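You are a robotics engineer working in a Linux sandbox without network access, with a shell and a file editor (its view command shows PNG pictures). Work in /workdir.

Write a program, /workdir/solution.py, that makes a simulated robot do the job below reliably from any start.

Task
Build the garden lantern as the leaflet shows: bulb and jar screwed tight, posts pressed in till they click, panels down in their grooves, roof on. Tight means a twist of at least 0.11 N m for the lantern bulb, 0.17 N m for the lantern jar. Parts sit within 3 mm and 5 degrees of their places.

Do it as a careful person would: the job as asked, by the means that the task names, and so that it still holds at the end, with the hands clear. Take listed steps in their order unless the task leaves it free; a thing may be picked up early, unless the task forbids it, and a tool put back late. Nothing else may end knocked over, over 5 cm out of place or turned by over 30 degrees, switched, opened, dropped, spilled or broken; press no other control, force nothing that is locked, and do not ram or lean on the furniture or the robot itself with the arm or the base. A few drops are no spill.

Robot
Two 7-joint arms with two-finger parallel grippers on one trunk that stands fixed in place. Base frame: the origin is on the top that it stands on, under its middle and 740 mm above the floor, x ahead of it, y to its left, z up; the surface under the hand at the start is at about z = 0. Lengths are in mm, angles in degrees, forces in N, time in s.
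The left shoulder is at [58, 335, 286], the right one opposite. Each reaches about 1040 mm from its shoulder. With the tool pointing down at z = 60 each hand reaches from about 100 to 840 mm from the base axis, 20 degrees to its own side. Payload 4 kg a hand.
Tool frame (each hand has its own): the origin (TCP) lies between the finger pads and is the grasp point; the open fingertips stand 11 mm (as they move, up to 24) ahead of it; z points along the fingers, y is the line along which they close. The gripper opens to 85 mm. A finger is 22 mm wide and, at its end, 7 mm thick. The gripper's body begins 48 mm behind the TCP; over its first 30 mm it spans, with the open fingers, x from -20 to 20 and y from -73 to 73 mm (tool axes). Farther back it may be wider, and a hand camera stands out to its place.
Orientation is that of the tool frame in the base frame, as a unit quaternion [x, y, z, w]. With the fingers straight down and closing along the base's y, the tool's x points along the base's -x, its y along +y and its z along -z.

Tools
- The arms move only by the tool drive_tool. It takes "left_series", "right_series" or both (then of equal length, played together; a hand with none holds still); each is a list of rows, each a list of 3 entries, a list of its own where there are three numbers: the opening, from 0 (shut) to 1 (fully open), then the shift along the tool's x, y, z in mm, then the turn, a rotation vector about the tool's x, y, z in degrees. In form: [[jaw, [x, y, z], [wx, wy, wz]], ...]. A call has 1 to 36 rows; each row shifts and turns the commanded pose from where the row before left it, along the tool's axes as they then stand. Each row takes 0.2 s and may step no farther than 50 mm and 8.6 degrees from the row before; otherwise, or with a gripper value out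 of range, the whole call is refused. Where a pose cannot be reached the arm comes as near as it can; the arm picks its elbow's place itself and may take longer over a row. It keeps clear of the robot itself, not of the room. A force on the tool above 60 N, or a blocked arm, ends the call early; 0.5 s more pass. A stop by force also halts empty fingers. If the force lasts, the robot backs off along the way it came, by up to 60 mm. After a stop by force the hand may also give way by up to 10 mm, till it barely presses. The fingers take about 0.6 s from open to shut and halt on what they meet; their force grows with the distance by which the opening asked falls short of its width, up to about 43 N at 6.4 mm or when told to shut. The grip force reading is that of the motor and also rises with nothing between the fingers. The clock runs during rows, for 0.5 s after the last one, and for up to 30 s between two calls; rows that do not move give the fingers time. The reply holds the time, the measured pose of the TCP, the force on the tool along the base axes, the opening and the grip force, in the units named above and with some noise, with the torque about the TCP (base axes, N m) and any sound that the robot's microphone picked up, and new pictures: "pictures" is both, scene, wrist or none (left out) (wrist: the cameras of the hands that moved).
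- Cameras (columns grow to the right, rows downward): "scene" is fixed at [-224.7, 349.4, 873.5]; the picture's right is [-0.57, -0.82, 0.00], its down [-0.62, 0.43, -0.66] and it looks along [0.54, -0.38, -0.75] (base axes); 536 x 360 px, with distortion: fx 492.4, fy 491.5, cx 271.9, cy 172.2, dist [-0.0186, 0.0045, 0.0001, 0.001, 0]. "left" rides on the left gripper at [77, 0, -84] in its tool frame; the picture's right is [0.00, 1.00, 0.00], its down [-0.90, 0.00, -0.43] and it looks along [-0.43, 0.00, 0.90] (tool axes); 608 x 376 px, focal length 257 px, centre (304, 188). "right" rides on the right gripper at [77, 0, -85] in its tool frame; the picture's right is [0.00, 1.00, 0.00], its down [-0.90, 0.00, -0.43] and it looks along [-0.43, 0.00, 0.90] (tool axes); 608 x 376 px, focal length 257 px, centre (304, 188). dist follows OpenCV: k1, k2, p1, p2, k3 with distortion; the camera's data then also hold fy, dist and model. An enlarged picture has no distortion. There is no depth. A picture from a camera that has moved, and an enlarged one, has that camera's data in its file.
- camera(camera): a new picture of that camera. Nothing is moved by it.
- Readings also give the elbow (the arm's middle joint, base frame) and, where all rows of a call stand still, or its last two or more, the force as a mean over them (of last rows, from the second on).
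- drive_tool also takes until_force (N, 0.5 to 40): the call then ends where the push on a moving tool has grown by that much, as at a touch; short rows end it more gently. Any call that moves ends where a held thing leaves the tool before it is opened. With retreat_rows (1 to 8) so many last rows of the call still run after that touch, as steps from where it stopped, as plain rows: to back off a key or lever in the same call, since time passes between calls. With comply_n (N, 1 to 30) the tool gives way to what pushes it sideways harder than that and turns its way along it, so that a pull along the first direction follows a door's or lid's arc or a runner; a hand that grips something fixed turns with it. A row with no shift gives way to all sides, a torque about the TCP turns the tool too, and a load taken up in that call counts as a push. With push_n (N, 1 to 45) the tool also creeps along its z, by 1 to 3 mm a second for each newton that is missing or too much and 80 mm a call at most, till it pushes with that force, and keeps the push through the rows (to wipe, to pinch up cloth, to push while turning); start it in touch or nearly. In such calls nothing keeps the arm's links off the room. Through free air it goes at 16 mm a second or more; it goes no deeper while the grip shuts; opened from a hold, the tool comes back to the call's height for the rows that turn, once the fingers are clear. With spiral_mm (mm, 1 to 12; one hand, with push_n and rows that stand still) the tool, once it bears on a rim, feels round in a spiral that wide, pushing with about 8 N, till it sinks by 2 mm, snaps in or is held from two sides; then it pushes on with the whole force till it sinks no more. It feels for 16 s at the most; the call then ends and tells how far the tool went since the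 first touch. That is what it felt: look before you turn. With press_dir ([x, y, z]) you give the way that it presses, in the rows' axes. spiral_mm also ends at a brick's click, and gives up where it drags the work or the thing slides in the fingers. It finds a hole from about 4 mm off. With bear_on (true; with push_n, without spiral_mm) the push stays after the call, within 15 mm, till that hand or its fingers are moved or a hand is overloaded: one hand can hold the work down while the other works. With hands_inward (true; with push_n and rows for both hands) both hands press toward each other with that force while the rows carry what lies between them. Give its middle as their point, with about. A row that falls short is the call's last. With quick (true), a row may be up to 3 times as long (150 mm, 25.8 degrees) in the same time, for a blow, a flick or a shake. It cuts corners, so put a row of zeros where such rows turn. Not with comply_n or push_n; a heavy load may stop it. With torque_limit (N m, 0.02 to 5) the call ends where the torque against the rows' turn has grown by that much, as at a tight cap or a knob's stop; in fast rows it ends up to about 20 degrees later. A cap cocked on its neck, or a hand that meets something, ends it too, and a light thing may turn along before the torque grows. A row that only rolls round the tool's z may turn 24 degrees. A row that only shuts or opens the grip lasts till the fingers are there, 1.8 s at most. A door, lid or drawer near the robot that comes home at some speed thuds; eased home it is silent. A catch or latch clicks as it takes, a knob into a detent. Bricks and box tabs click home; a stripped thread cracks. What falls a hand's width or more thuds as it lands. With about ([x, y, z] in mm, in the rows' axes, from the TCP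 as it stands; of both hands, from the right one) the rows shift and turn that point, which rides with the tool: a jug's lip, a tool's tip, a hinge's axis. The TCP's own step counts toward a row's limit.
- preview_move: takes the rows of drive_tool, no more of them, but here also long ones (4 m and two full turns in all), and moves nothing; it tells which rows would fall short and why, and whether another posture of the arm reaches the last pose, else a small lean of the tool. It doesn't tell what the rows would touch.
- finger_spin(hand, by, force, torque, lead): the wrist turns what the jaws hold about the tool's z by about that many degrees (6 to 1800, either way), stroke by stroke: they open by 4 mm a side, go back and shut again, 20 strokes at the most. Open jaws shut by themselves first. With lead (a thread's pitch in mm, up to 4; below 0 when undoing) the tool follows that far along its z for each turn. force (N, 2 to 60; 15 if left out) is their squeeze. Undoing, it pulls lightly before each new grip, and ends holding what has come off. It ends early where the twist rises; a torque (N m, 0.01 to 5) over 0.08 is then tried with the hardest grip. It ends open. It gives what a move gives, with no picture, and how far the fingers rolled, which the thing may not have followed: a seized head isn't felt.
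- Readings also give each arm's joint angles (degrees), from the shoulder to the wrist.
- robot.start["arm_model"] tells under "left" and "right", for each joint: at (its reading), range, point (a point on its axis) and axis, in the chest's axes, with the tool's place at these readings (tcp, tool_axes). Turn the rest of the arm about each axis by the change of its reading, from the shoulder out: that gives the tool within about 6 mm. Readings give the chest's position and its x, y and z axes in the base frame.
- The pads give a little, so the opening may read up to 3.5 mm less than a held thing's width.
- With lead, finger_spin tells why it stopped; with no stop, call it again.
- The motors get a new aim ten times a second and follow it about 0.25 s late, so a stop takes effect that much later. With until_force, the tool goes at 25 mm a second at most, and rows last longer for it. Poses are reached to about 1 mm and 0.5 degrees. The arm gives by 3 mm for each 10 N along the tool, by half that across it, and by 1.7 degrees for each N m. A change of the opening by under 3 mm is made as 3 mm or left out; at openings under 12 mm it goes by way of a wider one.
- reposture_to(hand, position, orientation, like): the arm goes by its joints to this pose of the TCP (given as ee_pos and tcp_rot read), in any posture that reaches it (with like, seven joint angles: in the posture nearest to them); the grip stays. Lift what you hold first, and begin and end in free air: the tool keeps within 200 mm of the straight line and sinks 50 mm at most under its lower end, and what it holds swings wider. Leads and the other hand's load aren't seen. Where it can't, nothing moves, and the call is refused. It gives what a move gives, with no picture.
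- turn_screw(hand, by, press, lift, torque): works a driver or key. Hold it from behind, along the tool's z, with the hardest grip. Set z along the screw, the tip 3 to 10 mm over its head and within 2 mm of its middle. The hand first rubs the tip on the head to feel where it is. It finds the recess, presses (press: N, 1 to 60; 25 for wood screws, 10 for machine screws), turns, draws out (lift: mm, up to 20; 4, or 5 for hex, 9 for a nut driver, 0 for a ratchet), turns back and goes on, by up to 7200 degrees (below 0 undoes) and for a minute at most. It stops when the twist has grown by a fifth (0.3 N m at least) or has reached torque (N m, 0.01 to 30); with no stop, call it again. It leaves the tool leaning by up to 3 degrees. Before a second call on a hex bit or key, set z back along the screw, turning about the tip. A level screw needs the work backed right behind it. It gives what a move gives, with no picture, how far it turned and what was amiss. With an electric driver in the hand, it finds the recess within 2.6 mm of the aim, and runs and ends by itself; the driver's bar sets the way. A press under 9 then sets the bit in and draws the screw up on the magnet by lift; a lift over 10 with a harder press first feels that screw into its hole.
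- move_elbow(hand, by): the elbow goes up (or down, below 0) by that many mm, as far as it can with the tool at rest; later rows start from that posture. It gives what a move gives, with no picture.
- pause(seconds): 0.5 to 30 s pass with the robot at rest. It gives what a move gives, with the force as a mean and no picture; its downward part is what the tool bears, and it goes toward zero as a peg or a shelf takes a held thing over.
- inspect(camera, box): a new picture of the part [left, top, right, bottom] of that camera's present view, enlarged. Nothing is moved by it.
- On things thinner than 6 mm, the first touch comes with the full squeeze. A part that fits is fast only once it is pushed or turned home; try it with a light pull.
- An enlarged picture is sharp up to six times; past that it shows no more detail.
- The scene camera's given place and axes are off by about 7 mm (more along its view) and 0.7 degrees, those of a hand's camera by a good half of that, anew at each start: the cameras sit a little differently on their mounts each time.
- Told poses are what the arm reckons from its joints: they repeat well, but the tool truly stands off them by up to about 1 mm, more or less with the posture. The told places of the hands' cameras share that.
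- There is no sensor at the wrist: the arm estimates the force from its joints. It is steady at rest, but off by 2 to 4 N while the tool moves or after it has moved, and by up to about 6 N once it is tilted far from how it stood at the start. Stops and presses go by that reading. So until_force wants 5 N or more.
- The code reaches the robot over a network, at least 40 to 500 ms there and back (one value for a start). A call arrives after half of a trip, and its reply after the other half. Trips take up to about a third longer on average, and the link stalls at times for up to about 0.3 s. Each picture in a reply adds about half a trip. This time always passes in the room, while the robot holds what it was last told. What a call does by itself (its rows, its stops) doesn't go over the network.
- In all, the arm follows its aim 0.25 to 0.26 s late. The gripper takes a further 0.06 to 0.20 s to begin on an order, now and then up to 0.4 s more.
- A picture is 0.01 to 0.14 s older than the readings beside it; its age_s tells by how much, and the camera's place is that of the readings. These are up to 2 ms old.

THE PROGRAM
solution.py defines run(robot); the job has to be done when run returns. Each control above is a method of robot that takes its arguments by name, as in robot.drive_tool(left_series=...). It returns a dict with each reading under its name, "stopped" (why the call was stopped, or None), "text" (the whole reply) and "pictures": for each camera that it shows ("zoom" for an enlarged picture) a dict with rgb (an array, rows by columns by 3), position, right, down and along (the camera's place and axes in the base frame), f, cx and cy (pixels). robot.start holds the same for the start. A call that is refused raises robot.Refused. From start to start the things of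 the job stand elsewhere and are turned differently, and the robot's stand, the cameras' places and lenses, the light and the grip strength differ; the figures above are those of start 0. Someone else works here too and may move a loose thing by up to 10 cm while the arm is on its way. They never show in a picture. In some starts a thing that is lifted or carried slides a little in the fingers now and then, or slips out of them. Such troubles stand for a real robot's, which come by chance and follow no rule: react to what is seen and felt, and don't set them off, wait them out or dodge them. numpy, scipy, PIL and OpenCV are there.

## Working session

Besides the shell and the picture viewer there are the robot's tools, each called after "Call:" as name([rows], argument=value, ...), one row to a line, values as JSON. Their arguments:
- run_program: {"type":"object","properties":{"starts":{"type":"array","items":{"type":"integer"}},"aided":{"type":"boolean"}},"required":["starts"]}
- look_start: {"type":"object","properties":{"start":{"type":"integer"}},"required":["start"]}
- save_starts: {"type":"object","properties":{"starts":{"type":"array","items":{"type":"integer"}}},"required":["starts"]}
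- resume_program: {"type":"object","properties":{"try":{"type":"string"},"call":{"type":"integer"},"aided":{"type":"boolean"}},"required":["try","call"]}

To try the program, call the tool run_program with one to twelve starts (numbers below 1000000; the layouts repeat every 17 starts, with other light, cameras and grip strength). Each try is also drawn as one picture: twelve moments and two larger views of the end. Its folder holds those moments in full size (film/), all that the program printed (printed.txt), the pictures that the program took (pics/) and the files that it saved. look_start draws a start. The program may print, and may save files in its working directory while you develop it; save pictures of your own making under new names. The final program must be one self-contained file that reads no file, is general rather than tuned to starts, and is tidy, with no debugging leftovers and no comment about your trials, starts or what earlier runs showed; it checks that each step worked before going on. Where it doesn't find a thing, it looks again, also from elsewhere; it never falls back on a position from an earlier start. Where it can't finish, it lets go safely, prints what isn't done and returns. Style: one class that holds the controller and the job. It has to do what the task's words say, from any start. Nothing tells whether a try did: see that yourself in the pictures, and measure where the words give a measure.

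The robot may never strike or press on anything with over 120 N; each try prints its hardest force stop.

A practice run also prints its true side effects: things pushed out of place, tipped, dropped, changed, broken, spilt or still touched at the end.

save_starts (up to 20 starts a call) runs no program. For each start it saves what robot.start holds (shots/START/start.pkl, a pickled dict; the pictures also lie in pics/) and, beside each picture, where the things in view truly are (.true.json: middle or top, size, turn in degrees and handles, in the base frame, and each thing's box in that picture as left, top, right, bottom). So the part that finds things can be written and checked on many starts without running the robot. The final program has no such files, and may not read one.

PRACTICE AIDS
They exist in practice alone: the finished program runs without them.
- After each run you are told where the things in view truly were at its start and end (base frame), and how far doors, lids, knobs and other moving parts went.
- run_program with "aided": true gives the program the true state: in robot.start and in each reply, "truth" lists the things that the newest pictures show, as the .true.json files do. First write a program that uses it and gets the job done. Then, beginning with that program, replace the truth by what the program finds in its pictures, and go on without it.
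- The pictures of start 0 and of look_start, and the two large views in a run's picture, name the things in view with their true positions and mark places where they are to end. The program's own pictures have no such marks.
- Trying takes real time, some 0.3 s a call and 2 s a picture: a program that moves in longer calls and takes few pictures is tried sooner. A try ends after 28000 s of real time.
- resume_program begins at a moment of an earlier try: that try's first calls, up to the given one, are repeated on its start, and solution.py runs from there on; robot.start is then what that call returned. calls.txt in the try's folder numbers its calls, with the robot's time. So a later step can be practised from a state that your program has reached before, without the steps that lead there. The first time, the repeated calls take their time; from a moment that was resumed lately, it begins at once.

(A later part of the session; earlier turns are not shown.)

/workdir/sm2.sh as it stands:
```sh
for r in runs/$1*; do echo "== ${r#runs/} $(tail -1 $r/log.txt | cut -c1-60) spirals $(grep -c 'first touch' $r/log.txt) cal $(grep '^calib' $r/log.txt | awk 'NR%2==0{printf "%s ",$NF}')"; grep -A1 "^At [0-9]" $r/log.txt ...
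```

Call:
run_program(starts=[108,113,115,116,117,118,119,120,121,122,123,124])

```text
start 108: the program ran to its end; ended at 1500 s after 614 calls; force stops 0; side effects: none; picture: runs/046_start108/film.png
truly, at the start (base frame, mm): lantern plinth middle [292.0, 51.0, 40.0], turned -46.0 degrees; pierced panel middle [248.0, 375.0, 65.0], turned -88.0 degrees; pierced panel middle [308.0, 378.0, 65.0], turned -88.0 degrees; pierced panel middle [368.0, 380.0, 65.0], turned -88.0 degrees; pierced panel middle [428.0, 383.0, 65.0], turned -88.0 degrees; lantern roof middle [357.0, -303.0, 44.0], turned 68.0 degrees; lantern bulb middle [284.0, 289.0, 25.0], turned -118.0 degrees; lantern jar middle [410.0, 258.0, 35.0], turned -161.0 degrees; grooved post middle [208.0, -113.0, 77.0], turned -86.0 degrees; grooved post middle [212.0, -167.0, 77.0], turned -86.0 degrees; grooved post middle [215.0, -221.0, 77.0], turned -86.0 degrees; grooved post middle [219.0, -275.0, 77.0], turned -86.0 degrees; panel board middle [340.0, 334.0, 16.0], turned -88.0 degrees; lantern leaflet middle [603.0, 28.0, 133.0], turned -91.0 degrees; post board middle [308.0, -188.0, 14.0], turned -86.0 degrees
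truly, at the end (base frame, mm): lantern plinth middle [289.0, 51.0, 40.0], turned -48.0 degrees; pierced panel middle [258.0, 85.0, 102.0], turned -137.0 degrees; pierced panel middle [255.0, 21.0, 102.0], turned 132.0 degrees; pierced panel middle [319.0, 18.0, 102.0], turned -138.0 degrees; pierced panel middle [322.0, 82.0, 102.0], turned 132.0 degrees; lantern roof middle [288.0, 50.0, 186.0], turned 132.0 degrees; lantern bulb middle [289.0, 51.0, 91.0], turned 135.0 degrees; lantern jar middle [289.0, 51.0, 97.0], turned -77.0 degrees; grooved post middle [225.0, 54.0, 95.0], turned -138.0 degrees; panel board middle [340.0, 334.0, 16.0], turned -88.0 degrees; post board middle [308.0, -188.0, 14.0], turned -86.0 degrees

start 113: the program ran to its end; ended at 1200 s after 555 calls; force stops 0; side effects: none; picture: runs/046_start113/film.png
truly, at the start (base frame, mm): lantern plinth middle [340.0, -50.0, 40.0], turned -37.0 degrees; pierced panel middle [229.0, 259.0, 65.0], turned -90.0 degrees; pierced panel middle [289.0, 259.0, 65.0], turned -90.0 degrees; pierced panel middle [349.0, 259.0, 65.0], turned -90.0 degrees; pierced panel middle [409.0, 258.0, 65.0], turned -90.0 degrees; lantern roof middle [347.0, -396.0, 45.0], turned -170.0 degrees; lantern bulb middle [228.0, 110.0, 24.0], turned 108.0 degrees; lantern jar middle [433.0, 37.0, 26.0], turned -85.0 degrees; grooved post middle [211.0, -226.0, 77.0], turned -97.0 degrees; grooved post middle [205.0, -279.0, 77.0], turned -97.0 degrees; grooved post middle [193.0, -387.0, 77.0], turned -97.0 degrees; lantern leaflet middle [606.0, -76.0, 133.0], turned -91.0 degrees; panel board middle [319.0, 214.0, 16.0], turned -90.0 degrees; post board middle [296.0, -317.0,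 14.0], turned -97.0 degrees
truly, at the end (base frame, mm): lantern plinth middle [340.0, -50.0, 40.0], turned -37.0 degrees; pierced panel middle [313.0, -85.0, 102.0], turned 143.0 degrees; pierced panel middle [375.0, -77.0, 102.0], turned -127.0 degrees; pierced panel middle [367.0, -14.0, 102.0], turned 143.0 degrees; lantern roof middle [339.0, -50.0, 186.0], turned -127.0 degrees; lantern jar middle [340.0, -50.0, 97.0], turned 130.0 degrees; grooved post middle [277.0, -59.0, 95.0], turned -126.0 degrees; post board middle [296.0, -317.0, 14.0], turned -97.0 degrees; panel board middle [319.0, 214.0, 16.0], turned -90.0 degrees

start 115: the program ran to its end; ended at 1225 s after 557 calls; force stops 0; side effects: none; picture: runs/046_start115/film.png
truly, at the start (base frame, mm): lantern plinth middle [374.0, -48.0, 40.0], turned 22.0 degrees; pierced panel middle [235.0, 242.0, 65.0], turned -88.0 degrees; pierced panel middle [295.0, 245.0, 65.0], turned -88.0 degrees; pierced panel middle [355.0, 247.0, 65.0], turned -88.0 degrees; pierced panel middle [415.0, 250.0, 65.0], turned -88.0 degrees; lantern roof middle [342.0, -320.0, 45.0], turned 51.0 degrees; lantern bulb middle [429.0, 160.0, 25.0], turned -91.0 degrees; lantern jar middle [309.0, 152.0, 35.0], turned 54.0 degrees; grooved post middle [226.0, -240.0, 77.0], turned -100.0 degrees; grooved post middle [217.0, -293.0, 77.0], turned -100.0 degrees; grooved post middle [208.0, -346.0, 77.0], turned -100.0 degrees; grooved post middle [199.0, -400.0, 77.0], turned -100.0 degrees; lantern leaflet middle [605.0, 4.0, 133.0], turned -92.0 degrees; post board middle [306.0, -336.0, 14.0], turned -100.0 degrees; panel board middle [327.0, 201.0, 16.0], turned -88.0 degrees
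truly, at the end (base frame, mm): lantern plinth middle [374.0, -49.0, 40.0], turned 21.0 degrees; pierced panel middle [357.0, -7.0, 102.0], turned 21.0 degrees; pierced panel middle [332.0, -66.0, 102.0], turned 111.0 degrees; pierced panel middle [390.0, -91.0, 102.0], turned -159.0 degrees; pierced panel middle [416.0, -33.0, 102.0], turned -69.0 degrees; lantern roof middle [374.0, -49.0, 186.0], turned 111.0 degrees; lantern bulb middle [374.0, -49.0, 91.0], turned -26.0 degrees; lantern jar middle [374.0, -49.0, 97.0], turned -74.0 degrees; grooved post middle [348.0, -107.0, 95.0], turned -68.0 degrees; grooved post middle [316.0, -23.0, 95.0], turned -67.0 degrees; grooved post middle [399.0, 9.0, 95.0], turned 111.0 degrees; post board middle [306.0, -335.0, 14.0], turned -100.0 degrees; panel board middle [325.0, 201.0, 16.0], turned -88.0 degrees

start 116: the program ran to its end; ended at 1179 s after 564 calls; force stops 0; side effects: none; picture: runs/046_start116/film.png
truly, at the start (base frame, mm): lantern plinth middle [315.0, -83.0, 40.0], turned -93.0 degrees; pierced panel middle [177.0, 190.0, 65.0], turned -85.0 degrees; pierced panel middle [236.0, 195.0, 65.0], turned -85.0 degrees; pierced panel middle [296.0, 201.0, 65.0], turned -85.0 degrees; pierced panel middle [356.0, 206.0, 65.0], turned -85.0 degrees; lantern roof middle [340.0, -265.0, 45.0], turned -85.0 degrees; lantern bulb middle [394.0, 67.0, 24.0], turned 146.0 degrees; lantern jar middle [201.0, 41.0, 35.0], turned 75.0 degrees; grooved post middle [185.0, -254.0, 77.0], turned -97.0 degrees; grooved post middle [179.0, -308.0, 77.0], turned -97.0 degrees; grooved post middle [173.0, -361.0, 77.0], turned -97.0 degrees; grooved post middle [166.0, -415.0,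 77.0], turned -97.0 degrees; lantern leaflet middle [563.0, -58.0, 133.0], turned -90.0 degrees; post board middle [270.0, -345.0, 14.0], turned -97.0 degrees; panel board middle [270.0, 153.0, 16.0], turned -85.0 degrees
truly, at the end (base frame, mm): lantern plinth middle [315.0, -83.0, 40.0], turned -93.0 degrees; pierced panel middle [271.0, -80.0, 102.0], turned -93.0 degrees; pierced panel middle [313.0, -128.0, 102.0], turned 177.0 degrees; pierced panel middle [361.0, -86.0, 102.0], turned -93.0 degrees; pierced panel middle [318.0, -38.0, 102.0], turned 177.0 degrees; lantern roof middle [316.0, -82.0, 186.0], turned -3.0 degrees; lantern bulb middle [315.0, -83.0, 91.0], turned -104.0 degrees; grooved post middle [363.0, -40.0, 95.0], turned -93.0 degrees; grooved post middle [358.0, -130.0, 95.0], turned -93.0 degrees; grooved post middle [268.0, -125.0, 95.0], turned -93.0 degrees; grooved post middle [273.0, -35.0, 95.0], turned -92.0 degrees; post board middle [270.0, -345.0, 14.0], turned -97.0 degrees

start 117: the program ran to its end; ended at 1431 s after 690 calls; force stops 0; side effects: none; picture: runs/046_start117/film.png
truly, at the start (base frame, mm): lantern plinth middle [299.0, 4.0, 40.0], turned -166.0 degrees; pierced panel middle [195.0, 283.0, 65.0], turned -90.0 degrees; pierced panel middle [255.0, 282.0, 65.0], turned -90.0 degrees; pierced panel middle [315.0, 282.0, 65.0], turned -90.0 degrees; pierced panel middle [375.0, 282.0, 65.0], turned -90.0 degrees; lantern roof middle [330.0, -196.0, 45.0], turned 142.0 degrees; lantern bulb middle [78.0, 99.0, 16.0], turned 48.0 degrees; lantern jar middle [304.0, 101.0, 27.0], turned -14.0 degrees; grooved post middle [197.0, -151.0, 77.0], turned -94.0 degrees; grooved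 post middle [194.0, -204.0, 77.0], turned -94.0 degrees; grooved post middle [190.0, -258.0, 77.0], turned -94.0 degrees; grooved post middle [186.0, -312.0, 77.0], turned -94.0 degrees; lantern leaflet middle [563.0, 67.0, 133.0], turned -89.0 degrees; panel board middle [284.0, 237.0, 16.0], turned -90.0 degrees; post board middle [286.0, -238.0, 14.0], turned -94.0 degrees
truly, at the end (base frame, mm): lantern plinth middle [297.0, 4.0, 40.0], turned -164.0 degrees; pierced panel middle [285.0, 47.0, 102.0], turned 16.0 degrees; pierced panel middle [254.0, -8.0, 102.0], turned 106.0 degrees; pierced panel middle [310.0, -40.0, 102.0], turned -164.0 degrees; pierced panel middle [340.0, 16.0, 102.0], turned -74.0 degrees; lantern roof middle [298.0, 4.0, 186.0], turned 107.0 degrees; lantern jar middle [297.0, 4.0, 97.0], turned 75.0 degrees; grooved post middle [267.0, -52.0, 95.0], turned -74.0 degrees; grooved post middle [242.0, 35.0, 95.0], turned 106.0 degrees; grooved post middle [328.0, 60.0, 95.0], turned 105.0 degrees; panel board middle [284.0, 237.0, 16.0], turned -91.0 degrees; post board middle [286.0, -238.0, 14.0], turned -94.0 degrees

start 118: the program ran to its end; ended at 1187 s after 563 calls; force stops 0; side effects: none; picture: runs/046_start118/film.png
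truly, at the start (base frame, mm): lantern plinth middle [288.0, -102.0, 40.0], turned -90.0 degrees; pierced panel middle [251.0, 181.0, 65.0], turned -98.0 degrees; pierced panel middle [311.0, 172.0, 65.0], turned -98.0 degrees; pierced panel middle [370.0, 163.0, 65.0], turned -98.0 degrees; pierced panel middle [430.0, 154.0, 65.0], turned -98.0 degrees; lantern roof middle [377.0, -346.0, 45.0], turned 0.0 degrees; lantern bulb middle [550.0, 239.0, 16.0], turned -165.0 degrees; lantern jar middle [421.0, 6.0, 35.0], turned 84.0 degrees; grooved post middle [233.0, -327.0, 77.0], turned -98.0 degrees; grooved post middle [226.0, -381.0, 77.0], turned -98.0 degrees; grooved post middle [218.0, -434.0, 77.0], turned -98.0 degrees; grooved post middle [211.0, -488.0, 77.0], turned -98.0 degrees; lantern leaflet middle [607.0, -136.0, 133.0], turned -92.0 degrees; post board middle [316.0, -421.0, 14.0], turned -98.0 degrees; panel board middle [334.0, 123.0, 16.0], turned -98.0 degrees
truly, at the end (base frame, mm): lantern plinth middle [288.0, -102.0, 40.0], turned -90.0 degrees; pierced panel middle [288.0, -57.0, 102.0], turned 180.0 degrees; pierced panel middle [242.0, -103.0, 102.0], turned -90.0 degrees; pierced panel middle [288.0, -148.0, 102.0], turned 180.0 degrees; pierced panel middle [332.0, -103.0, 102.0], turned 90.0 degrees; lantern roof middle [287.0, -103.0, 186.0], turned 0.0 degrees; lantern bulb middle [288.0, -102.0, 91.0], turned 171.0 degrees; lantern jar middle [288.0, -102.0, 97.0], turned -105.0 degrees; grooved post middle [242.0, -147.0, 95.0], turned -90.0 degrees; grooved post middle [243.0, -57.0, 95.0], turned 90.0 degrees; grooved post middle [333.0, -58.0, 95.0], turned -90.0 degrees; post board middle [316.0, -420.0, 14.0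], turned -98.0 degrees

start 119: the program ran to its end; ended at 1323 s after 556 calls; force stops 0; side effects: none; picture: runs/046_start119/film.png
truly, at the start (base frame, mm): lantern plinth middle [330.0, -36.0, 40.0], turned 95.0 degrees; pierced panel middle [241.0, 244.0, 65.0], turned -95.0 degrees; pierced panel middle [301.0, 239.0, 65.0], turned -95.0 degrees; pierced panel middle [361.0, 234.0, 65.0], turned -95.0 degrees; pierced panel middle [420.0, 229.0, 65.0], turned -95.0 degrees; lantern roof middle [423.0, -386.0, 44.0], turned -106.0 degrees; lantern bulb middle [191.0, 93.0, 25.0], turned -166.0 degrees; lantern jar middle [336.0, 131.0, 35.0], turned 51.0 degrees; grooved post middle [218.0, -244.0, 77.0], turned -88.0 degrees; grooved post middle [220.0, -298.0, 77.0], turned -88.0 degrees; grooved post middle [222.0, -352.0, 77.0], turned -88.0 degrees; grooved post middle [224.0, -406.0, 77.0], turned -88.0 degrees; lantern leaflet middle [601.0, -68.0, 133.0], turned -91.0 degrees; post board middle [316.0, -322.0, 14.0], turned -88.0 degrees; panel board middle [327.0, 192.0, 16.0], turned -95.0 degrees
truly, at the end (base frame, mm): lantern plinth middle [330.0, -36.0, 40.0], turned 94.0 degrees; pierced panel middle [285.0, -40.0, 102.0], turned -86.0 degrees; pierced panel middle [333.0, -81.0, 102.0], turned -176.0 degrees; pierced panel middle [374.0, -33.0, 102.0], turned -85.0 degrees; lantern roof middle [330.0, -36.0, 186.0], turned -85.0 degrees; lantern jar middle [330.0, -36.0, 97.0], turned -117.0 degrees; grooved post middle [288.0, -85.0, 95.0], turned -85.0 degrees; grooved post middle [281.0, 5.0, 95.0], turned -85.0 degrees; post board middle [316.0, -322.0, 14.0], turned -88.0 degrees

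start 120: the program ran to its end; ended at 1218 s after 588 calls; force stops 0; side effects: none; picture: runs/046_start120/film.png
truly, at the start (base frame, mm): lantern plinth middle [388.0, -64.0, 40.0], turned 99.0 degrees; pierced panel middle [248.0, 255.0, 65.0], turned -87.0 degrees; pierced panel middle [308.0, 258.0, 65.0], turned -87.0 degrees; pierced panel middle [368.0, 261.0, 65.0], turned -87.0 degrees; pierced panel middle [428.0, 265.0, 65.0], turned -87.0 degrees; lantern roof middle [368.0, -330.0, 45.0], turned 7.0 degrees; lantern bulb middle [298.0, 105.0, 25.0], turned -38.0 degrees; lantern jar middle [319.0, 45.0, 26.0], turned 39.0 degrees; grooved post middle [242.0, -218.0, 77.0], turned -96.0 degrees; grooved post middle [236.0, -272.0, 77.0], turned -96.0 degrees; grooved post middle [230.0, -325.0, 77.0], turned -96.0 degrees; grooved post middle [224.0, -379.0, 77.0], turned -96.0 degrees; panel board middle [340.0, 215.0, 16.0], turned -87.0 degrees; lantern leaflet middle [613.0, -74.0, 133.0], turned -89.0 degrees; post board middle [328.0, -309.0, 14.0], turned -96.0 degrees
truly, at the end (base frame, mm): lantern plinth middle [388.0, -64.0, 40.0], turned 99.0 degrees; pierced panel middle [343.0, -71.0, 102.0], turned -81.0 degrees; pierced panel middle [395.0, -109.0, 102.0], turned -171.0 degrees; pierced panel middle [432.0, -57.0, 102.0], turned -81.0 degrees; lantern roof middle [388.0, -65.0, 186.0], turned 9.0 degrees; lantern bulb middle [388.0, -64.0, 91.0], turned -116.0 degrees; lantern jar middle [388.0, -64.0, 97.0], turned 177.0 degrees; grooved post middle [351.0, -116.0, 95.0], turned -81.0 degrees; grooved post middle [336.0, -27.0, 95.0], turned -81.0 degrees; post board middle [327.0, -309.0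, 14.0], turned -96.0 degrees; panel board middle [340.0, 215.0, 16.0], turned -87.0 degrees

start 121: the program ran to its end; ended at 1313 s after 593 calls; force stops 0; side effects: none; picture: runs/046_start121/film.png
truly, at the start (base frame, mm): lantern plinth middle [233.0, -8.0, 40.0], turned -141.0 degrees; pierced panel middle [182.0, 261.0, 65.0], turned -92.0 degrees; pierced panel middle [242.0, 259.0, 65.0], turned -92.0 degrees; pierced panel middle [302.0, 257.0, 65.0], turned -92.0 degrees; pierced panel middle [362.0, 255.0, 65.0], turned -92.0 degrees; lantern roof middle [325.0, -190.0, 45.0], turned 85.0 degrees; lantern bulb middle [168.0, 147.0, 24.0], turned -25.0 degrees; lantern jar middle [323.0, 127.0, 35.0], turned -64.0 degrees; grooved post middle [195.0, -209.0, 77.0], turned -90.0 degrees; grooved post middle [195.0, -263.0, 77.0], turned -90.0 degrees; grooved post middle [195.0, -317.0, 77.0], turned -90.0 degrees; grooved post middle [195.0, -371.0, 77.0], turned -90.0 degrees; lantern leaflet middle [560.0, -29.0, 133.0], turned -91.0 degrees; panel board middle [271.0, 213.0, 16.0], turned -92.0 degrees; post board middle [290.0, -290.0, 14.0], turned -90.0 degrees
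truly, at the end (base frame, mm): lantern plinth middle [233.0, -8.0, 40.0], turned -141.0 degrees; pierced panel middle [205.0, 27.0, 102.0], turned 39.0 degrees; pierced panel middle [198.0, -36.0, 102.0], turned 129.0 degrees; pierced panel middle [261.0, -43.0, 102.0], turned -141.0 degrees; pierced panel middle [269.0, 20.0, 102.0], turned 129.0 degrees; lantern roof middle [232.0, -8.0, 186.0], turned 129.0 degrees; lantern jar middle [233.0, -8.0, 97.0], turned 5.0 degrees; grooved post middle [226.0, -71.0, 95.0], turned -51.0 degrees; grooved post middle [170.0, -1.0, 95.0], turned -141.0 degrees; grooved post middle [240.0, 55.0, 95.0], turned -141.0 degrees; post board middle [290.0, -290.0, 14.0], turned -90.0 degrees; panel board middle [271.0, 213.0, 16.0], turned -92.0 degrees

start 122: the program ran to its end; ended at 1509 s after 682 calls; force stops 0; side effects: none; picture: runs/046_start122/film.png
truly, at the start (base frame, mm): lantern plinth middle [307.0, -39.0, 40.0], turned -93.0 degrees; pierced panel middle [315.0, 301.0, 65.0], turned -106.0 degrees; pierced panel middle [373.0, 285.0, 65.0], turned -106.0 degrees; pierced panel middle [431.0, 269.0, 65.0], turned -106.0 degrees; lantern roof middle [352.0, -352.0, 45.0], turned -15.0 degrees; lantern bulb middle [301.0, 159.0, 25.0], turned -14.0 degrees; lantern jar middle [411.0, 139.0, 35.0], turned 43.0 degrees; grooved post middle [203.0, -214.0, 77.0], turned -84.0 degrees; grooved post middle [209.0, -267.0, 77.0], turned -84.0 degrees; grooved post middle [215.0, -321.0, 77.0], turned -84.0 degrees; grooved post middle [220.0, -375.0, 77.0], turned -84.0 degrees; panel board middle [332.0, 250.0, 16.0], turned -106.0 degrees; lantern leaflet middle [606.0, -58.0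, 133.0], turned -91.0 degrees; post board middle [306.0, -284.0, 14.0], turned -84.0 degrees
truly, at the end (base frame, mm): lantern plinth middle [307.0, -39.0, 40.0], turned -93.0 degrees; pierced panel middle [262.0, -36.0, 102.0], turned -93.0 degrees; pierced panel middle [306.0, -84.0, 102.0], turned 177.0 degrees; pierced panel middle [353.0, -42.0, 102.0], turned 87.0 degrees; pierced panel middle [309.0, 6.0, 102.0], turned 177.0 degrees; lantern roof middle [307.0, -39.0, 186.0], turned -3.0 degrees; lantern bulb middle [307.0, -39.0, 91.0], turned -53.0 degrees; lantern jar middle [307.0, -39.0, 97.0], turned -79.0 degrees; grooved post middle [350.0, -86.0, 95.0], turned -93.0 degrees; grooved post middle [260.0, -82.0, 95.0], turned -92.0 degrees; grooved post middle [265.0, 8.0, 95.0], turned -92.0 degrees; panel board middle [333.0, 250.0, 16.0], turned -106.0 degrees; post board middle [306.0, -284.0, 14.0], turned -84.0 degrees

start 123: the program ran to its end; ended at 1854 s after 832 calls; force stops 0; side effects: none; picture: runs/046_start123/film.png
truly, at the start (base frame, mm): lantern plinth middle [298.0, 92.0, 40.0], turned -120.0 degrees; pierced panel middle [227.0, 373.0, 65.0], turned -82.0 degrees; pierced panel middle [287.0, 381.0, 65.0], turned -82.0 degrees; pierced panel middle [346.0, 389.0, 65.0], turned -82.0 degrees; pierced panel middle [406.0, 397.0, 65.0], turned -82.0 degrees; lantern roof middle [375.0, -140.0, 45.0], turned 48.0 degrees; lantern bulb middle [474.0, 226.0, 15.0], turned -38.0 degrees; lantern jar middle [371.0, 276.0, 57.0], turned -82.0 degrees; grooved post middle [239.0, -126.0, 77.0], turned -94.0 degrees; grooved post middle [236.0, -180.0, 77.0], turned -94.0 degrees; grooved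 post middle [232.0, -234.0, 77.0], turned -94.0 degrees; grooved post middle [229.0, -288.0, 77.0], turned -94.0 degrees; lantern leaflet middle [608.0, 51.0, 133.0], turned -88.0 degrees; post board middle [329.0, -213.0, 14.0], turned -94.0 degrees; panel board middle [323.0, 340.0, 16.0], turned -82.0 degrees
truly, at the end (base frame, mm): lantern plinth middle [298.0, 92.0, 40.0], turned -121.0 degrees; pierced panel middle [260.0, 115.0, 102.0], turned -121.0 degrees; pierced panel middle [336.0, 69.0, 102.0], turned -121.0 degrees; pierced panel middle [274.0, 53.0, 102.0], turned 149.0 degrees; pierced panel middle [321.0, 131.0, 102.0], turned 149.0 degrees; lantern roof middle [298.0, 92.0, 186.0], turned 59.0 degrees; lantern bulb middle [298.0, 92.0, 91.0], turned -132.0 degrees; lantern jar middle [298.0, 92.0, 97.0], turned 22.0 degrees; grooved post middle [313.0, 30.0, 95.0], turned 60.0 degrees; grooved post middle [236.0, 76.0, 95.0], turned -120.0 degrees; panel board middle [322.0, 340.0, 16.0], turned -82.0 degrees; post board middle [328.0, -213.0, 14.0], turned -93.0 degrees

start 124: the program ran to its end; ended at 1219 s after 558 calls; force stops 0; side effects: none; picture: runs/046_start124/film.png
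truly, at the start (base frame, mm): lantern plinth middle [370.0, -70.0, 40.0], turned -74.0 degrees; pierced panel middle [252.0, 301.0, 65.0], turned -96.0 degrees; pierced panel middle [311.0, 295.0, 65.0], turned -96.0 degrees; pierced panel middle [371.0, 289.0, 65.0], turned -96.0 degrees; pierced panel middle [431.0, 283.0, 65.0], turned -96.0 degrees; lantern roof middle [380.0, -373.0, 45.0], turned 173.0 degrees; lantern bulb middle [444.0, 155.0, 25.0], turned 143.0 degrees; lantern jar middle [305.0, 160.0, 35.0], turned 106.0 degrees; grooved post middle [224.0, -242.0, 77.0], turned -95.0 degrees; grooved post middle [219.0, -296.0, 77.0], turned -95.0 degrees; grooved post middle [214.0, -350.0, 77.0], turned -95.0 degrees; grooved post middle [209.0, -404.0, 77.0], turned -95.0 degrees; lantern leaflet middle [616.0, -36.0, 133.0], turned -91.0 degrees; panel board middle [337.0, 247.0, 16.0], turned -96.0 degrees; post board middle [311.0, -332.0, 14.0], turned -95.0 degrees
truly, at the end (base frame, mm): lantern plinth middle [368.0, -71.0, 40.0], turned -70.0 degrees; pierced panel middle [326.0, -87.0, 102.0], turned 110.0 degrees; pierced panel middle [384.0, -113.0, 102.0], turned -160.0 degrees; pierced panel middle [411.0, -56.0, 102.0], turned -70.0 degrees; lantern roof middle [369.0, -70.0, 186.0], turned -160.0 degrees; lantern bulb middle [368.0, -71.0, 91.0], turned -100.0 degrees; lantern jar middle [368.0, -71.0, 97.0], turned -103.0 degrees; grooved post middle [342.0, -129.0, 95.0], turned -70.0 degrees; grooved post middle [310.0, -45.0, 95.0], turned -69.0 degrees; post board middle [311.0, -332.0, 14.0], turned -95.0 degrees; panel board middle [337.0, 247.0, 16.0], turned -96.0 degrees
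```

```bash
cd /workdir && bash sm2.sh 046
```

```text
== 046_start108 The lantern is built. spirals 0 cal 0.135 0.427 
At 216 s: the left hand finds no way to where it should go.	 fetch, pick, travel_to_best, travel_to_best]
== 046_start113 The lantern is built. spirals 0 cal 0.166 0.133 
== 046_start115 The lantern is built. spirals 0 cal 0.162 0.106 
== 046_start116 The lantern is built. spirals 0 cal 0.161 0.136 
== 046_start117 The lantern is built. spirals 1 cal 0.339 0.134 
At 381 s: the jar had to be slid clear.	 fetch, pick]
At 821 s: the right hand finds no way to where it should go.	 fetch, pick, view_from, travel_to_best]
At 1286 s: the panel stood askew.	 check_seat]
== 046_start118 The lantern is built. spirals 0 cal 0.143 0.152 
== 046_start119 The lantern is built. spirals 0 cal 0.157 0.157 
== 046_start120 The lantern is built. spirals 1 cal 0.114 0.143 
At 1057 s: the roof is not where it was.	 fetch, pick, measure]
== 046_start121 The lantern is built. spirals 0 cal 0.189 0.12 
== 046_start122 The lantern is built. spirals 0 cal 0.143 0.145 
At 1202 s: the roof has left the right hand.	 insert, hover, travel_to_best, travel, <genexpr>, swing, call]
At 1317 s: the roof has left the right hand.	 fetch, pick, line, call]
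== 046_start123 The lantern is built. spirals 1 cal 0.146 0.155 
At 945 s: the panel was not gripped.	 check_seat, pick]
At 1125 s: the panel is not where it was.	 fetch, pick, measure]
At 1302 s: the panel stood askew.	 check_seat]
At 1418 s: the panel stood askew.	 check_seat]
At 1587 s: the panel is not where it was.	 fetch, pick, measure]
== 046_start124 The lantern is built. spirals 0 cal 0.145 0.161 
```

```bash
cd /workdir && ls && cat final.sh && wc -l src/* && grep -n -i -E "held|lowered|seat|askew" runs/046_start123/log.txt | head -80
```

```text
__pycache__
build.sh
cal0.pkl
cal0.py
cal8.pkl
dbg.py
dv.py
e1.py
e10.py
e11.py
e12.py
e2.py
e3.py
e4.py
e5.py
e6.py
e7.py
e8.py
e9.py
ed.py
exlib.py
final.sh
final_043.py
kin0.py
lg.sh
meas.py
mock.py
mockjob.py
mont.py
off.py
p1.py
p2.py
p3.py
p4.py
pc.py
pics
pv.py
runs
shots
show_truth.py
sm.py
sm2.sh
solution.py
src
src_018
src_035
src_043
start0
t1.py
t10.py
t11.py
t12.py
t13.py
t14.py
t15.py
t16.py
t17.py
t18.py
t19.py
t2.py
t20.py
t21.py
t22.py
t23.py
t3.py
t4.py
t5.py
t6.py
t7.py
t8.py
t9.py
v
#!/bin/bash
cd /workdir; cat src/[a-z]_*.py | grep -v '#DBG' > solution.py; python -m py_compile solution.py
   91 src/a_head.py
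  136 src/b_shapes.py
  314 src/c_arm.py
  212 src/d_vision.py
  146 src/e_find.py
  162 src/f_look.py
  222 src/g_grasp.py
  216 src/h_job.py
    4 src/z_run.py
 1503 total
34:held bulb change [-0.5 -0.1 -0.5] [-0.   0.5  0. ] [0.61, 0] v 23
38:held bulb change [-0.6  0.   0.6] [0.  0.3 0. ] [0.68, 0] v 28
39:lowered [-0.1  0.   6.7] 260.5
57:held jar change [-0.7  0.1  4.8] [0.  0.3 0. ] [0.68, 0] v 39
58:lowered [ 0.6 -0.4  4.2] 427.5
80:held post change [-0.7 -0.1  3.2] [-0.1 -0.5 -0.1] [0.85, 0] v 50
81:lowered [-0.2  0.   3.5] 592.4
83:seat post [-0.3  0.4 -1.2] z[-0.2  0.  57.3] x0.9 0.86
93:held post change [-0.6 -0.1  1.9] [-0.1 -0.  -0.2] [0.82, 0] v 61
94:lowered [0.3 0.5 2.7] 670.9
96:seat post [ 0.3  0.1 -1.2] z[ 0.1  0.2 57.3] x1.0 0.86
106:held post change [-1.2 -0.1 -0.6] [-0.1 -1.2 -0.1] [0.91, 0] v 72
107:lowered [-0.2  0.6 16.4] 740.0
108:  !drive_tool t 745.6 p [314.2  34.  152.1] F [3.6 0.3 1. ] T [0.29, 0.47, 0.13] w 16.0 j7 144.2 | the right tool went since the first touch: [0.3, 2.5, -16.5] / stopped in row 13 (right hand): it sank and bears again, or is held from two sides; cp is now the measured one
109:lowered [ 0.2  3.7 -0.4] 747.2
111:seat post [-0.1  0.  -1.9] z[-0.2  0.1 57.3] x0.4 0.89
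121:held post change [ 0.  -0.1  4.5] [-0.   0.1 -0.4] [0.87, 0] v 83
122:lowered [-0.2  0.2  3. ] 829.4
124:seat post [ 0.   0.1 -1. ] z[ 0.1  0.  57.3] x0.2 0.89
134:held panel change [ 0.1 -0.  -1.6] [0.1 0.4 0.3] [0.9, 0] v 94
135:lowered [-0.3  0.4  2.3] 914.8
137:seat panel [2.2 5.8 1.4] z[ 0.1 -6.  57. ] x0.2 0.88
143:At  ['add_part', 'check_seat', 'pick']
159:seat panel [-0.  -0.2  0.2] z[ 0.1 -0.2 57.3] x0.0 0.97
183:held panel change [-0.3 -0.1  0.7] [ 0.1 -0.4  0.2] [0.84, 0] v 135
184:lowered [ 0.6 -0.   1.4] 1270.4
186:seat panel [ 2.1  3.4 -2.8] z[-0.1 -4.2 57.1] x-0.1 0.98
191:At 1302 s: the panel stood askew.
192:At  ['add_part', 'check_seat']
205:held panel change [-3.  -0.1  3.8] [ 0.  -0.   0.4] [0.86, 0] v 153
206:lowered [0.4 0.  1.1] 1386.5
209:seat panel [ 2.3  3.3 -3. ] z[-0.2 -4.2 57.1] x-0.1 0.98
214:At 1418 s: the panel stood askew.
215:At  ['add_part', 'check_seat']
218:held panel change [-4.8 -0.1  3.9] [0.  0.  0.2] [0.88, 0] v 164
219:lowered [-0.1 -0.1  1.2] 1448.3
222:seat panel [ 2.9  2.4 -3. ] z[-0.3 -2.5 57.2] x-0.2 0.98
231:held panel change [-0.9 -0.1  1.2] [ 0.1 -0.1 -0. ] [0.88, 0] v 175
232:lowered [-0.2  0.3  0.6] 1538.5
235:seat panel [-0.  -0.3  0.1] z[-0.  -0.3 57.3] x-0.1 0.9
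257:held panel change [ 0.7 -0.2  0.8] [0.  0.  0.1] [0.86, 0] v 199
258:lowered [ 0.6 -0.6  1. ] 1713.1
260:seat panel [ 0.   0.4 -2. ] z[ 0.7  0.4 57.3] x0.2 0.97
269:held roof change [-0.5 -0.1  0.8] [-0.2 -0.6  0.1] [0.62, 0] v 210
270:lowered [0.6 0.7 0.1] 1809.7
272:seat roof [0.1 0.1 0.1] z[ 0.3  0.2 57.3] x-0.1 0.71
```

```bash
cd /workdir && cat src/h_job.py
```

```text
    # ---------------------------------------------------------------- building a part in

    def hover(self, hand, seat):
        """Brings a held part over its seat and measures both; returns the tool pose that puts it there."""
        thing, options = self.held[hand], []
        fitting = FITTINGS[thing.kind]

        def tool_at(yaw, height=0.0):
            return shift(z=height) @ self.plinth.pose @ seat @ turn(Z, yaw) @ inverse(thing.in_hand)

        self.watch(OTHER[hand])
        self.locate_plinth(OTHER[hand])
        for yaw, swivel in grid(range(0, 360, fitting.step), (0, 45, -45, 80, -80)):
            shown = tool_at(yaw + swivel, fitting.hover)
            edge_on = (unit(self.pose(OTHER[hand])[:2, 2]) @ unit(shown[:2, 0])) ** 2
            if edge_on < 0.6:
                last = yaw - 90 * bool(fitting.twist)
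                poses = [shift(z=30) @ shown, shown, tool_at(yaw, fitting.hover), tool_at(yaw),
                         tool_at(last), tool_at(last, 60)]
                options.append((300 * edge_on + abs(swivel), poses, yaw))
        _, poses, yaw = self.travel_to_best(hand, options, make_room=False)
        self.has_hovered = True
        self.line(hand, poses[1], step=5, until_force=10)
        self.locate_plinth(OTHER[hand], hand)
        self.measure_held(hand, sideways=0.2)
        self.line(hand, tool_at(yaw, fitting.hover), step=8, angle=5)
        return tool_at(yaw)

    def insert(self, hand, seat):
        """Lowers a held part into its seat till it comes to rest, and lets go of it."""
        thing = self.held[hand]
        fitting, tool = FITTINGS[thing.kind], self.hover(hand, seat)

        def lower():
            self.line(hand, shift(z=fitting.rest - 6 + tool[2, 3] - self.aim[hand][2, 3]) @ self.aim[hand],
                      step=2, until_force=7)
            print('lowered', (self.pose(hand)[:3, 3] - tool[:3, 3]).round(1), self.now['clock'])  #DBG
            return self.pose(hand)[2, 3] - tool[2, 3] < min(35, (fitting.rest + fitting.entry) / 2)

        if not self.line(hand, shift(z=fitting.entry + 6) @ tool, step=5, until_force=8):
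            self.settle(hand, shift(z=fitting.entry + 4) @ tool)
            tru(self, OTHER[hand], thing.kind, self.plinth.pose @ seat)  #DBG
            is_down = lower()
            if not is_down:
                self.push_down(hand, 10, spiral_mm=4)
                is_down = lower()
            if is_down:
                if fitting.twist:
                    axis = shift(*self.place_of(thing)[:3, 3])
                    arc = [axis @ turn(Z, -angle) @ inverse(axis) @ self.aim[hand] for angle in range(5, 91, 5)]
                    self.line(hand, *arc, push_n=5, torque_limit=fitting.twist)
                    print('engaged', (self.pose(hand)[:3, 3] - tool[:3, 3]).round(1), self.force(hand))  #DBG
                self.let_go(hand)
                return
        self.line(hand, shift(z=fitting.hover) @ tool, step=8)
        raise RuntimeError(f"the {thing.kind} does not go in")

    def let_go(self, hand):
        thing, self.held[hand] = self.held[hand], None
        self.forget(thing)
        self.grip(hand, thing.width + 9.5)
        if np.abs(self.force(hand)).max() > 4: print('! let go force', self.force(hand))  #DBG
        self.rise(hand, GRIPS[thing.kind].depth + 30, step=10)

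    def check_seat(self, hand, kind, seat):
        """Looks at a part that has been let go in its seat; one that stands askew is taken out again."""
        before, after = lantern(self.done), lantern(self.done + 1)
        self.shapes["plinth"] = after
        views = self.locate_plinth(OTHER[hand], hand)
        if FITTINGS[kind].twist:
            return  # its thread draws it straight
        self.shapes["plinth"] = before
        thing = Record(kind=kind, pose=self.plinth.pose @ seat @ shift(z=FITTINGS[kind].rest))
        fit = self.refit(thing, views, [[play] * 5 + [2 * play] for play in (0.5, 1.5, 4)])
        print('seat', kind, P(inverse(thing.pose) @ fit.pose), round(fit.score, 2))  #DBG
        if np.linalg.norm((fit.pose - thing.pose)[:2, 3]) > 6 or gap(fit.pose, thing.pose)[1] > 4:
            thing.pose = fit.pose
            self.things.append(thing)
            self.pick(hand, thing)
            raise RuntimeError(f"the {kind} stood askew")
        self.shapes["plinth"] = after

    def reach_down(self, hand, point, height):
        """Brings an upright hand to a height over a point; returns its pose at that point."""
        poses = [frame(point, -Z, self.aim[hand][:3, 0]) @ turn(Z, roll) for roll in range(0, 360, 90)]
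        return self.travel_to_best(hand, [(0, [shift(z=height) @ pose, pose]) for pose in poses])[1][1]

    def screw(self, hand, kind, seat):
        """Runs a part down its thread, then tightens it under a push that keeps the plinth from turning along."""
        grip, fitting = GRIPS[kind], FITTINGS[kind]
        height = SHAPES[kind].high[2] - grip.depth + self.fingertip(grip.width) + fitting.rest
        pose = self.reach_down(hand, apply(self.plinth.pose @ seat, Z * height), grip.depth + 20)
        self.grip(hand, grip.width + 14)
        self.line(hand, pose, step=4, until_force=10)
        for _ in range(4):
            self.call("finger_spin", hand=hand, by=900, force=20, torque=0.1, lead=3)
            self.aim[hand], self.opening[hand] = self.pose(hand), self.width(hand)
            balks = 0
            for _ in range(6):
                if abs(self.grip(hand, 0) - grip.width) > 3:
                    self.grip(hand, grip.width + 14)
                    raise RuntimeError(f"the {kind} is not felt in its place")
                before = self.pose(hand)
                stop = self.line(hand, *[self.aim[hand]] * 5, self.aim[hand] @ turn(Z, 15), angle=0.5, rest=0,
                                 push_n=20, torque_limit=fitting.twist)
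                turned = gap(before, self.pose(hand))[1]
                print('tighten', kind, round(turned, 1), self.now[hand + '_torque'], bool(stop))  #DBG
                self.grip(hand, grip.width + 14)
                balks = balks + 1 if stop and "torque" in stop and turned < 4 else 0
                if balks == 2:
                    self.rise(hand, grip.depth + 30, step=10)
                    return
        raise RuntimeError(f"the {kind} does not get tight")

    def feel(self, hand, point, start, push=6):
        """Presses with shut fingers on what is at a point, from start mm up; returns its height over the point."""
        pose = self.reach_down(hand, point + Z * self.fingertip(0), start)
        self.grip(hand, 0)
        if self.line(hand, shift(z=-8) @ pose, step=2, until_force=6):
            self.push_down(hand, push if self.pose(hand)[2, 3] < pose[2, 3] + 8 else 6)
        height = self.pose(hand)[2, 3] - pose[2, 3]
        print('pressed it', height.round(1), self.force(hand), 'clicks', self.clicks, self.now['clock'])  #DBG
        self.rise(hand, 70, step=15)
        return height

    def press(self, hand, kind, seat, start=40):
        """Presses a part home; returns how far it then stands above its seat."""
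        top = apply(self.plinth.pose @ seat, Z * (SHAPES[kind].high[2] + self.level[hand]))
        return self.feel(hand, top, start, FITTINGS[kind].push)

    # ---------------------------------------------------------------- the job

    def holder(self):
        return next((hand for hand in HANDS if self.held[hand]), None)

    def look_again(self):
        """Finds all things anew."""
        self.scan()
        self.find_plinth(*range(self.done, self.done + 1 + (self.has_hovered and not self.holder())))
        loose = [kind for kind, _ in STEPS[self.done + bool(self.holder()):]]
        self.find_parts({kind: loose.count(kind) for kind in COUNTS})

    def fetch(self, kind, attempt):
        """Gets a part into a hand, held from its top, and returns that hand. Attempts vary the part and the hand."""
        if not self.holder():
            parts = self.all_of(kind)
            if not parts:
                raise RuntimeError(f"no {kind} is seen")
            thing = parts[attempt % len(parts)]
            self.pick(self.hands_for(thing)[attempt % 3 == 2], thing)
        if self.held[self.holder()].in_hand[2, 2] > -0.7:
            self.hand_over(self.holder())
        return self.holder()

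    def add_part(self, attempt):
        """Does the next step, from whatever state an earlier attempt has left."""
        kind, seat = STEPS[self.done]
        hand, is_seated = HANDS[attempt % 2], False
        if attempt and not (self.holder() and attempt % 2):
            self.look_again()
        if self.has_hovered and not self.holder():
            self.watch(OTHER[hand])
            self.locate_plinth(OTHER[hand])
            is_seated = -3 < self.press(hand, kind, seat, FITTINGS[kind].hover) < FITTINGS[kind].rest + 3
        if not is_seated:
            self.shapes["plinth"], self.has_hovered = lantern(self.done), False
            hand = self.fetch(kind, attempt)
            self.insert(hand, seat)
        self.check_seat(hand, kind, seat)
        if FITTINGS[kind].twist:
            self.screw(hand, kind, seat)
        if abs(self.press(hand, kind, seat)) > 2.5:
            raise RuntimeError(f"the {kind} is not felt at its height")
        if kind == "post" and not self.clicks:
            raise RuntimeError("the post has not clicked")
        self.done, self.clicks, self.has_hovered = self.done + 1, 0, False
        print('DONE', kind, self.now['clock']); checkpoint(self)  #DBG

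    def persist(self, action, attempts):
        """Tries an action till it works; after each failure the hands go up clear of things."""
        for attempt in range(attempts):
            try:
                action(attempt)
                return True
            except (RuntimeError, ValueError, cv2.error, self.robot.Refused) as trouble:
                print(f"At {self.now['clock']:.0f} s: {trouble}.")
                print('At ', [f.name for f in __import__('traceback').extract_tb(trouble.__traceback__)][1:])  #DBG
                self.back_off()
        return False

    def back_off(self):
        for hand in HANDS:
            self.aim[hand] = self.pose(hand)
            with suppress(RuntimeError, self.robot.Refused):
                self.rise(hand, max(0, 230 - self.aim[hand][2, 3]), step=5, until_force=25)

    def put_down(self, hand):
        """Sets a held part on a free spot of the table."""
        spots = grid(np.arange(250, 600, 30), SIDE[hand] * np.arange(-100, 560, 30), [10])
        options = [(abs(spot[1]) / 2 - room, [frame(spot + Z * z, -Z, self.aim[hand][:3, 0]) for z in (280, 0)])
                   for spot, room in zip(spots, np.minimum(self.distance(spots, table=False), 120) * 10)]
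        self.line(hand, self.travel_to_best(hand, options)[1][1], step=4, until_force=7)
        self.let_go(hand)

    def build(self):
        is_going = self.persist(lambda attempt: self.look_round(), 4)
        checkpoint(self)  #DBG
        while is_going and self.done < len(STEPS):
            is_going = self.persist(self.add_part, 12)
        if self.holder():
            self.persist(lambda attempt: self.put_down(self.holder()), 1)
        for hand in HANDS:
            self.persist(lambda attempt: self.park(hand), 2)
        undone = ", ".join(kind for kind, _ in STEPS[self.done:])
        print(f"Not done: {undone}." if undone else "The lantern is built.")
```

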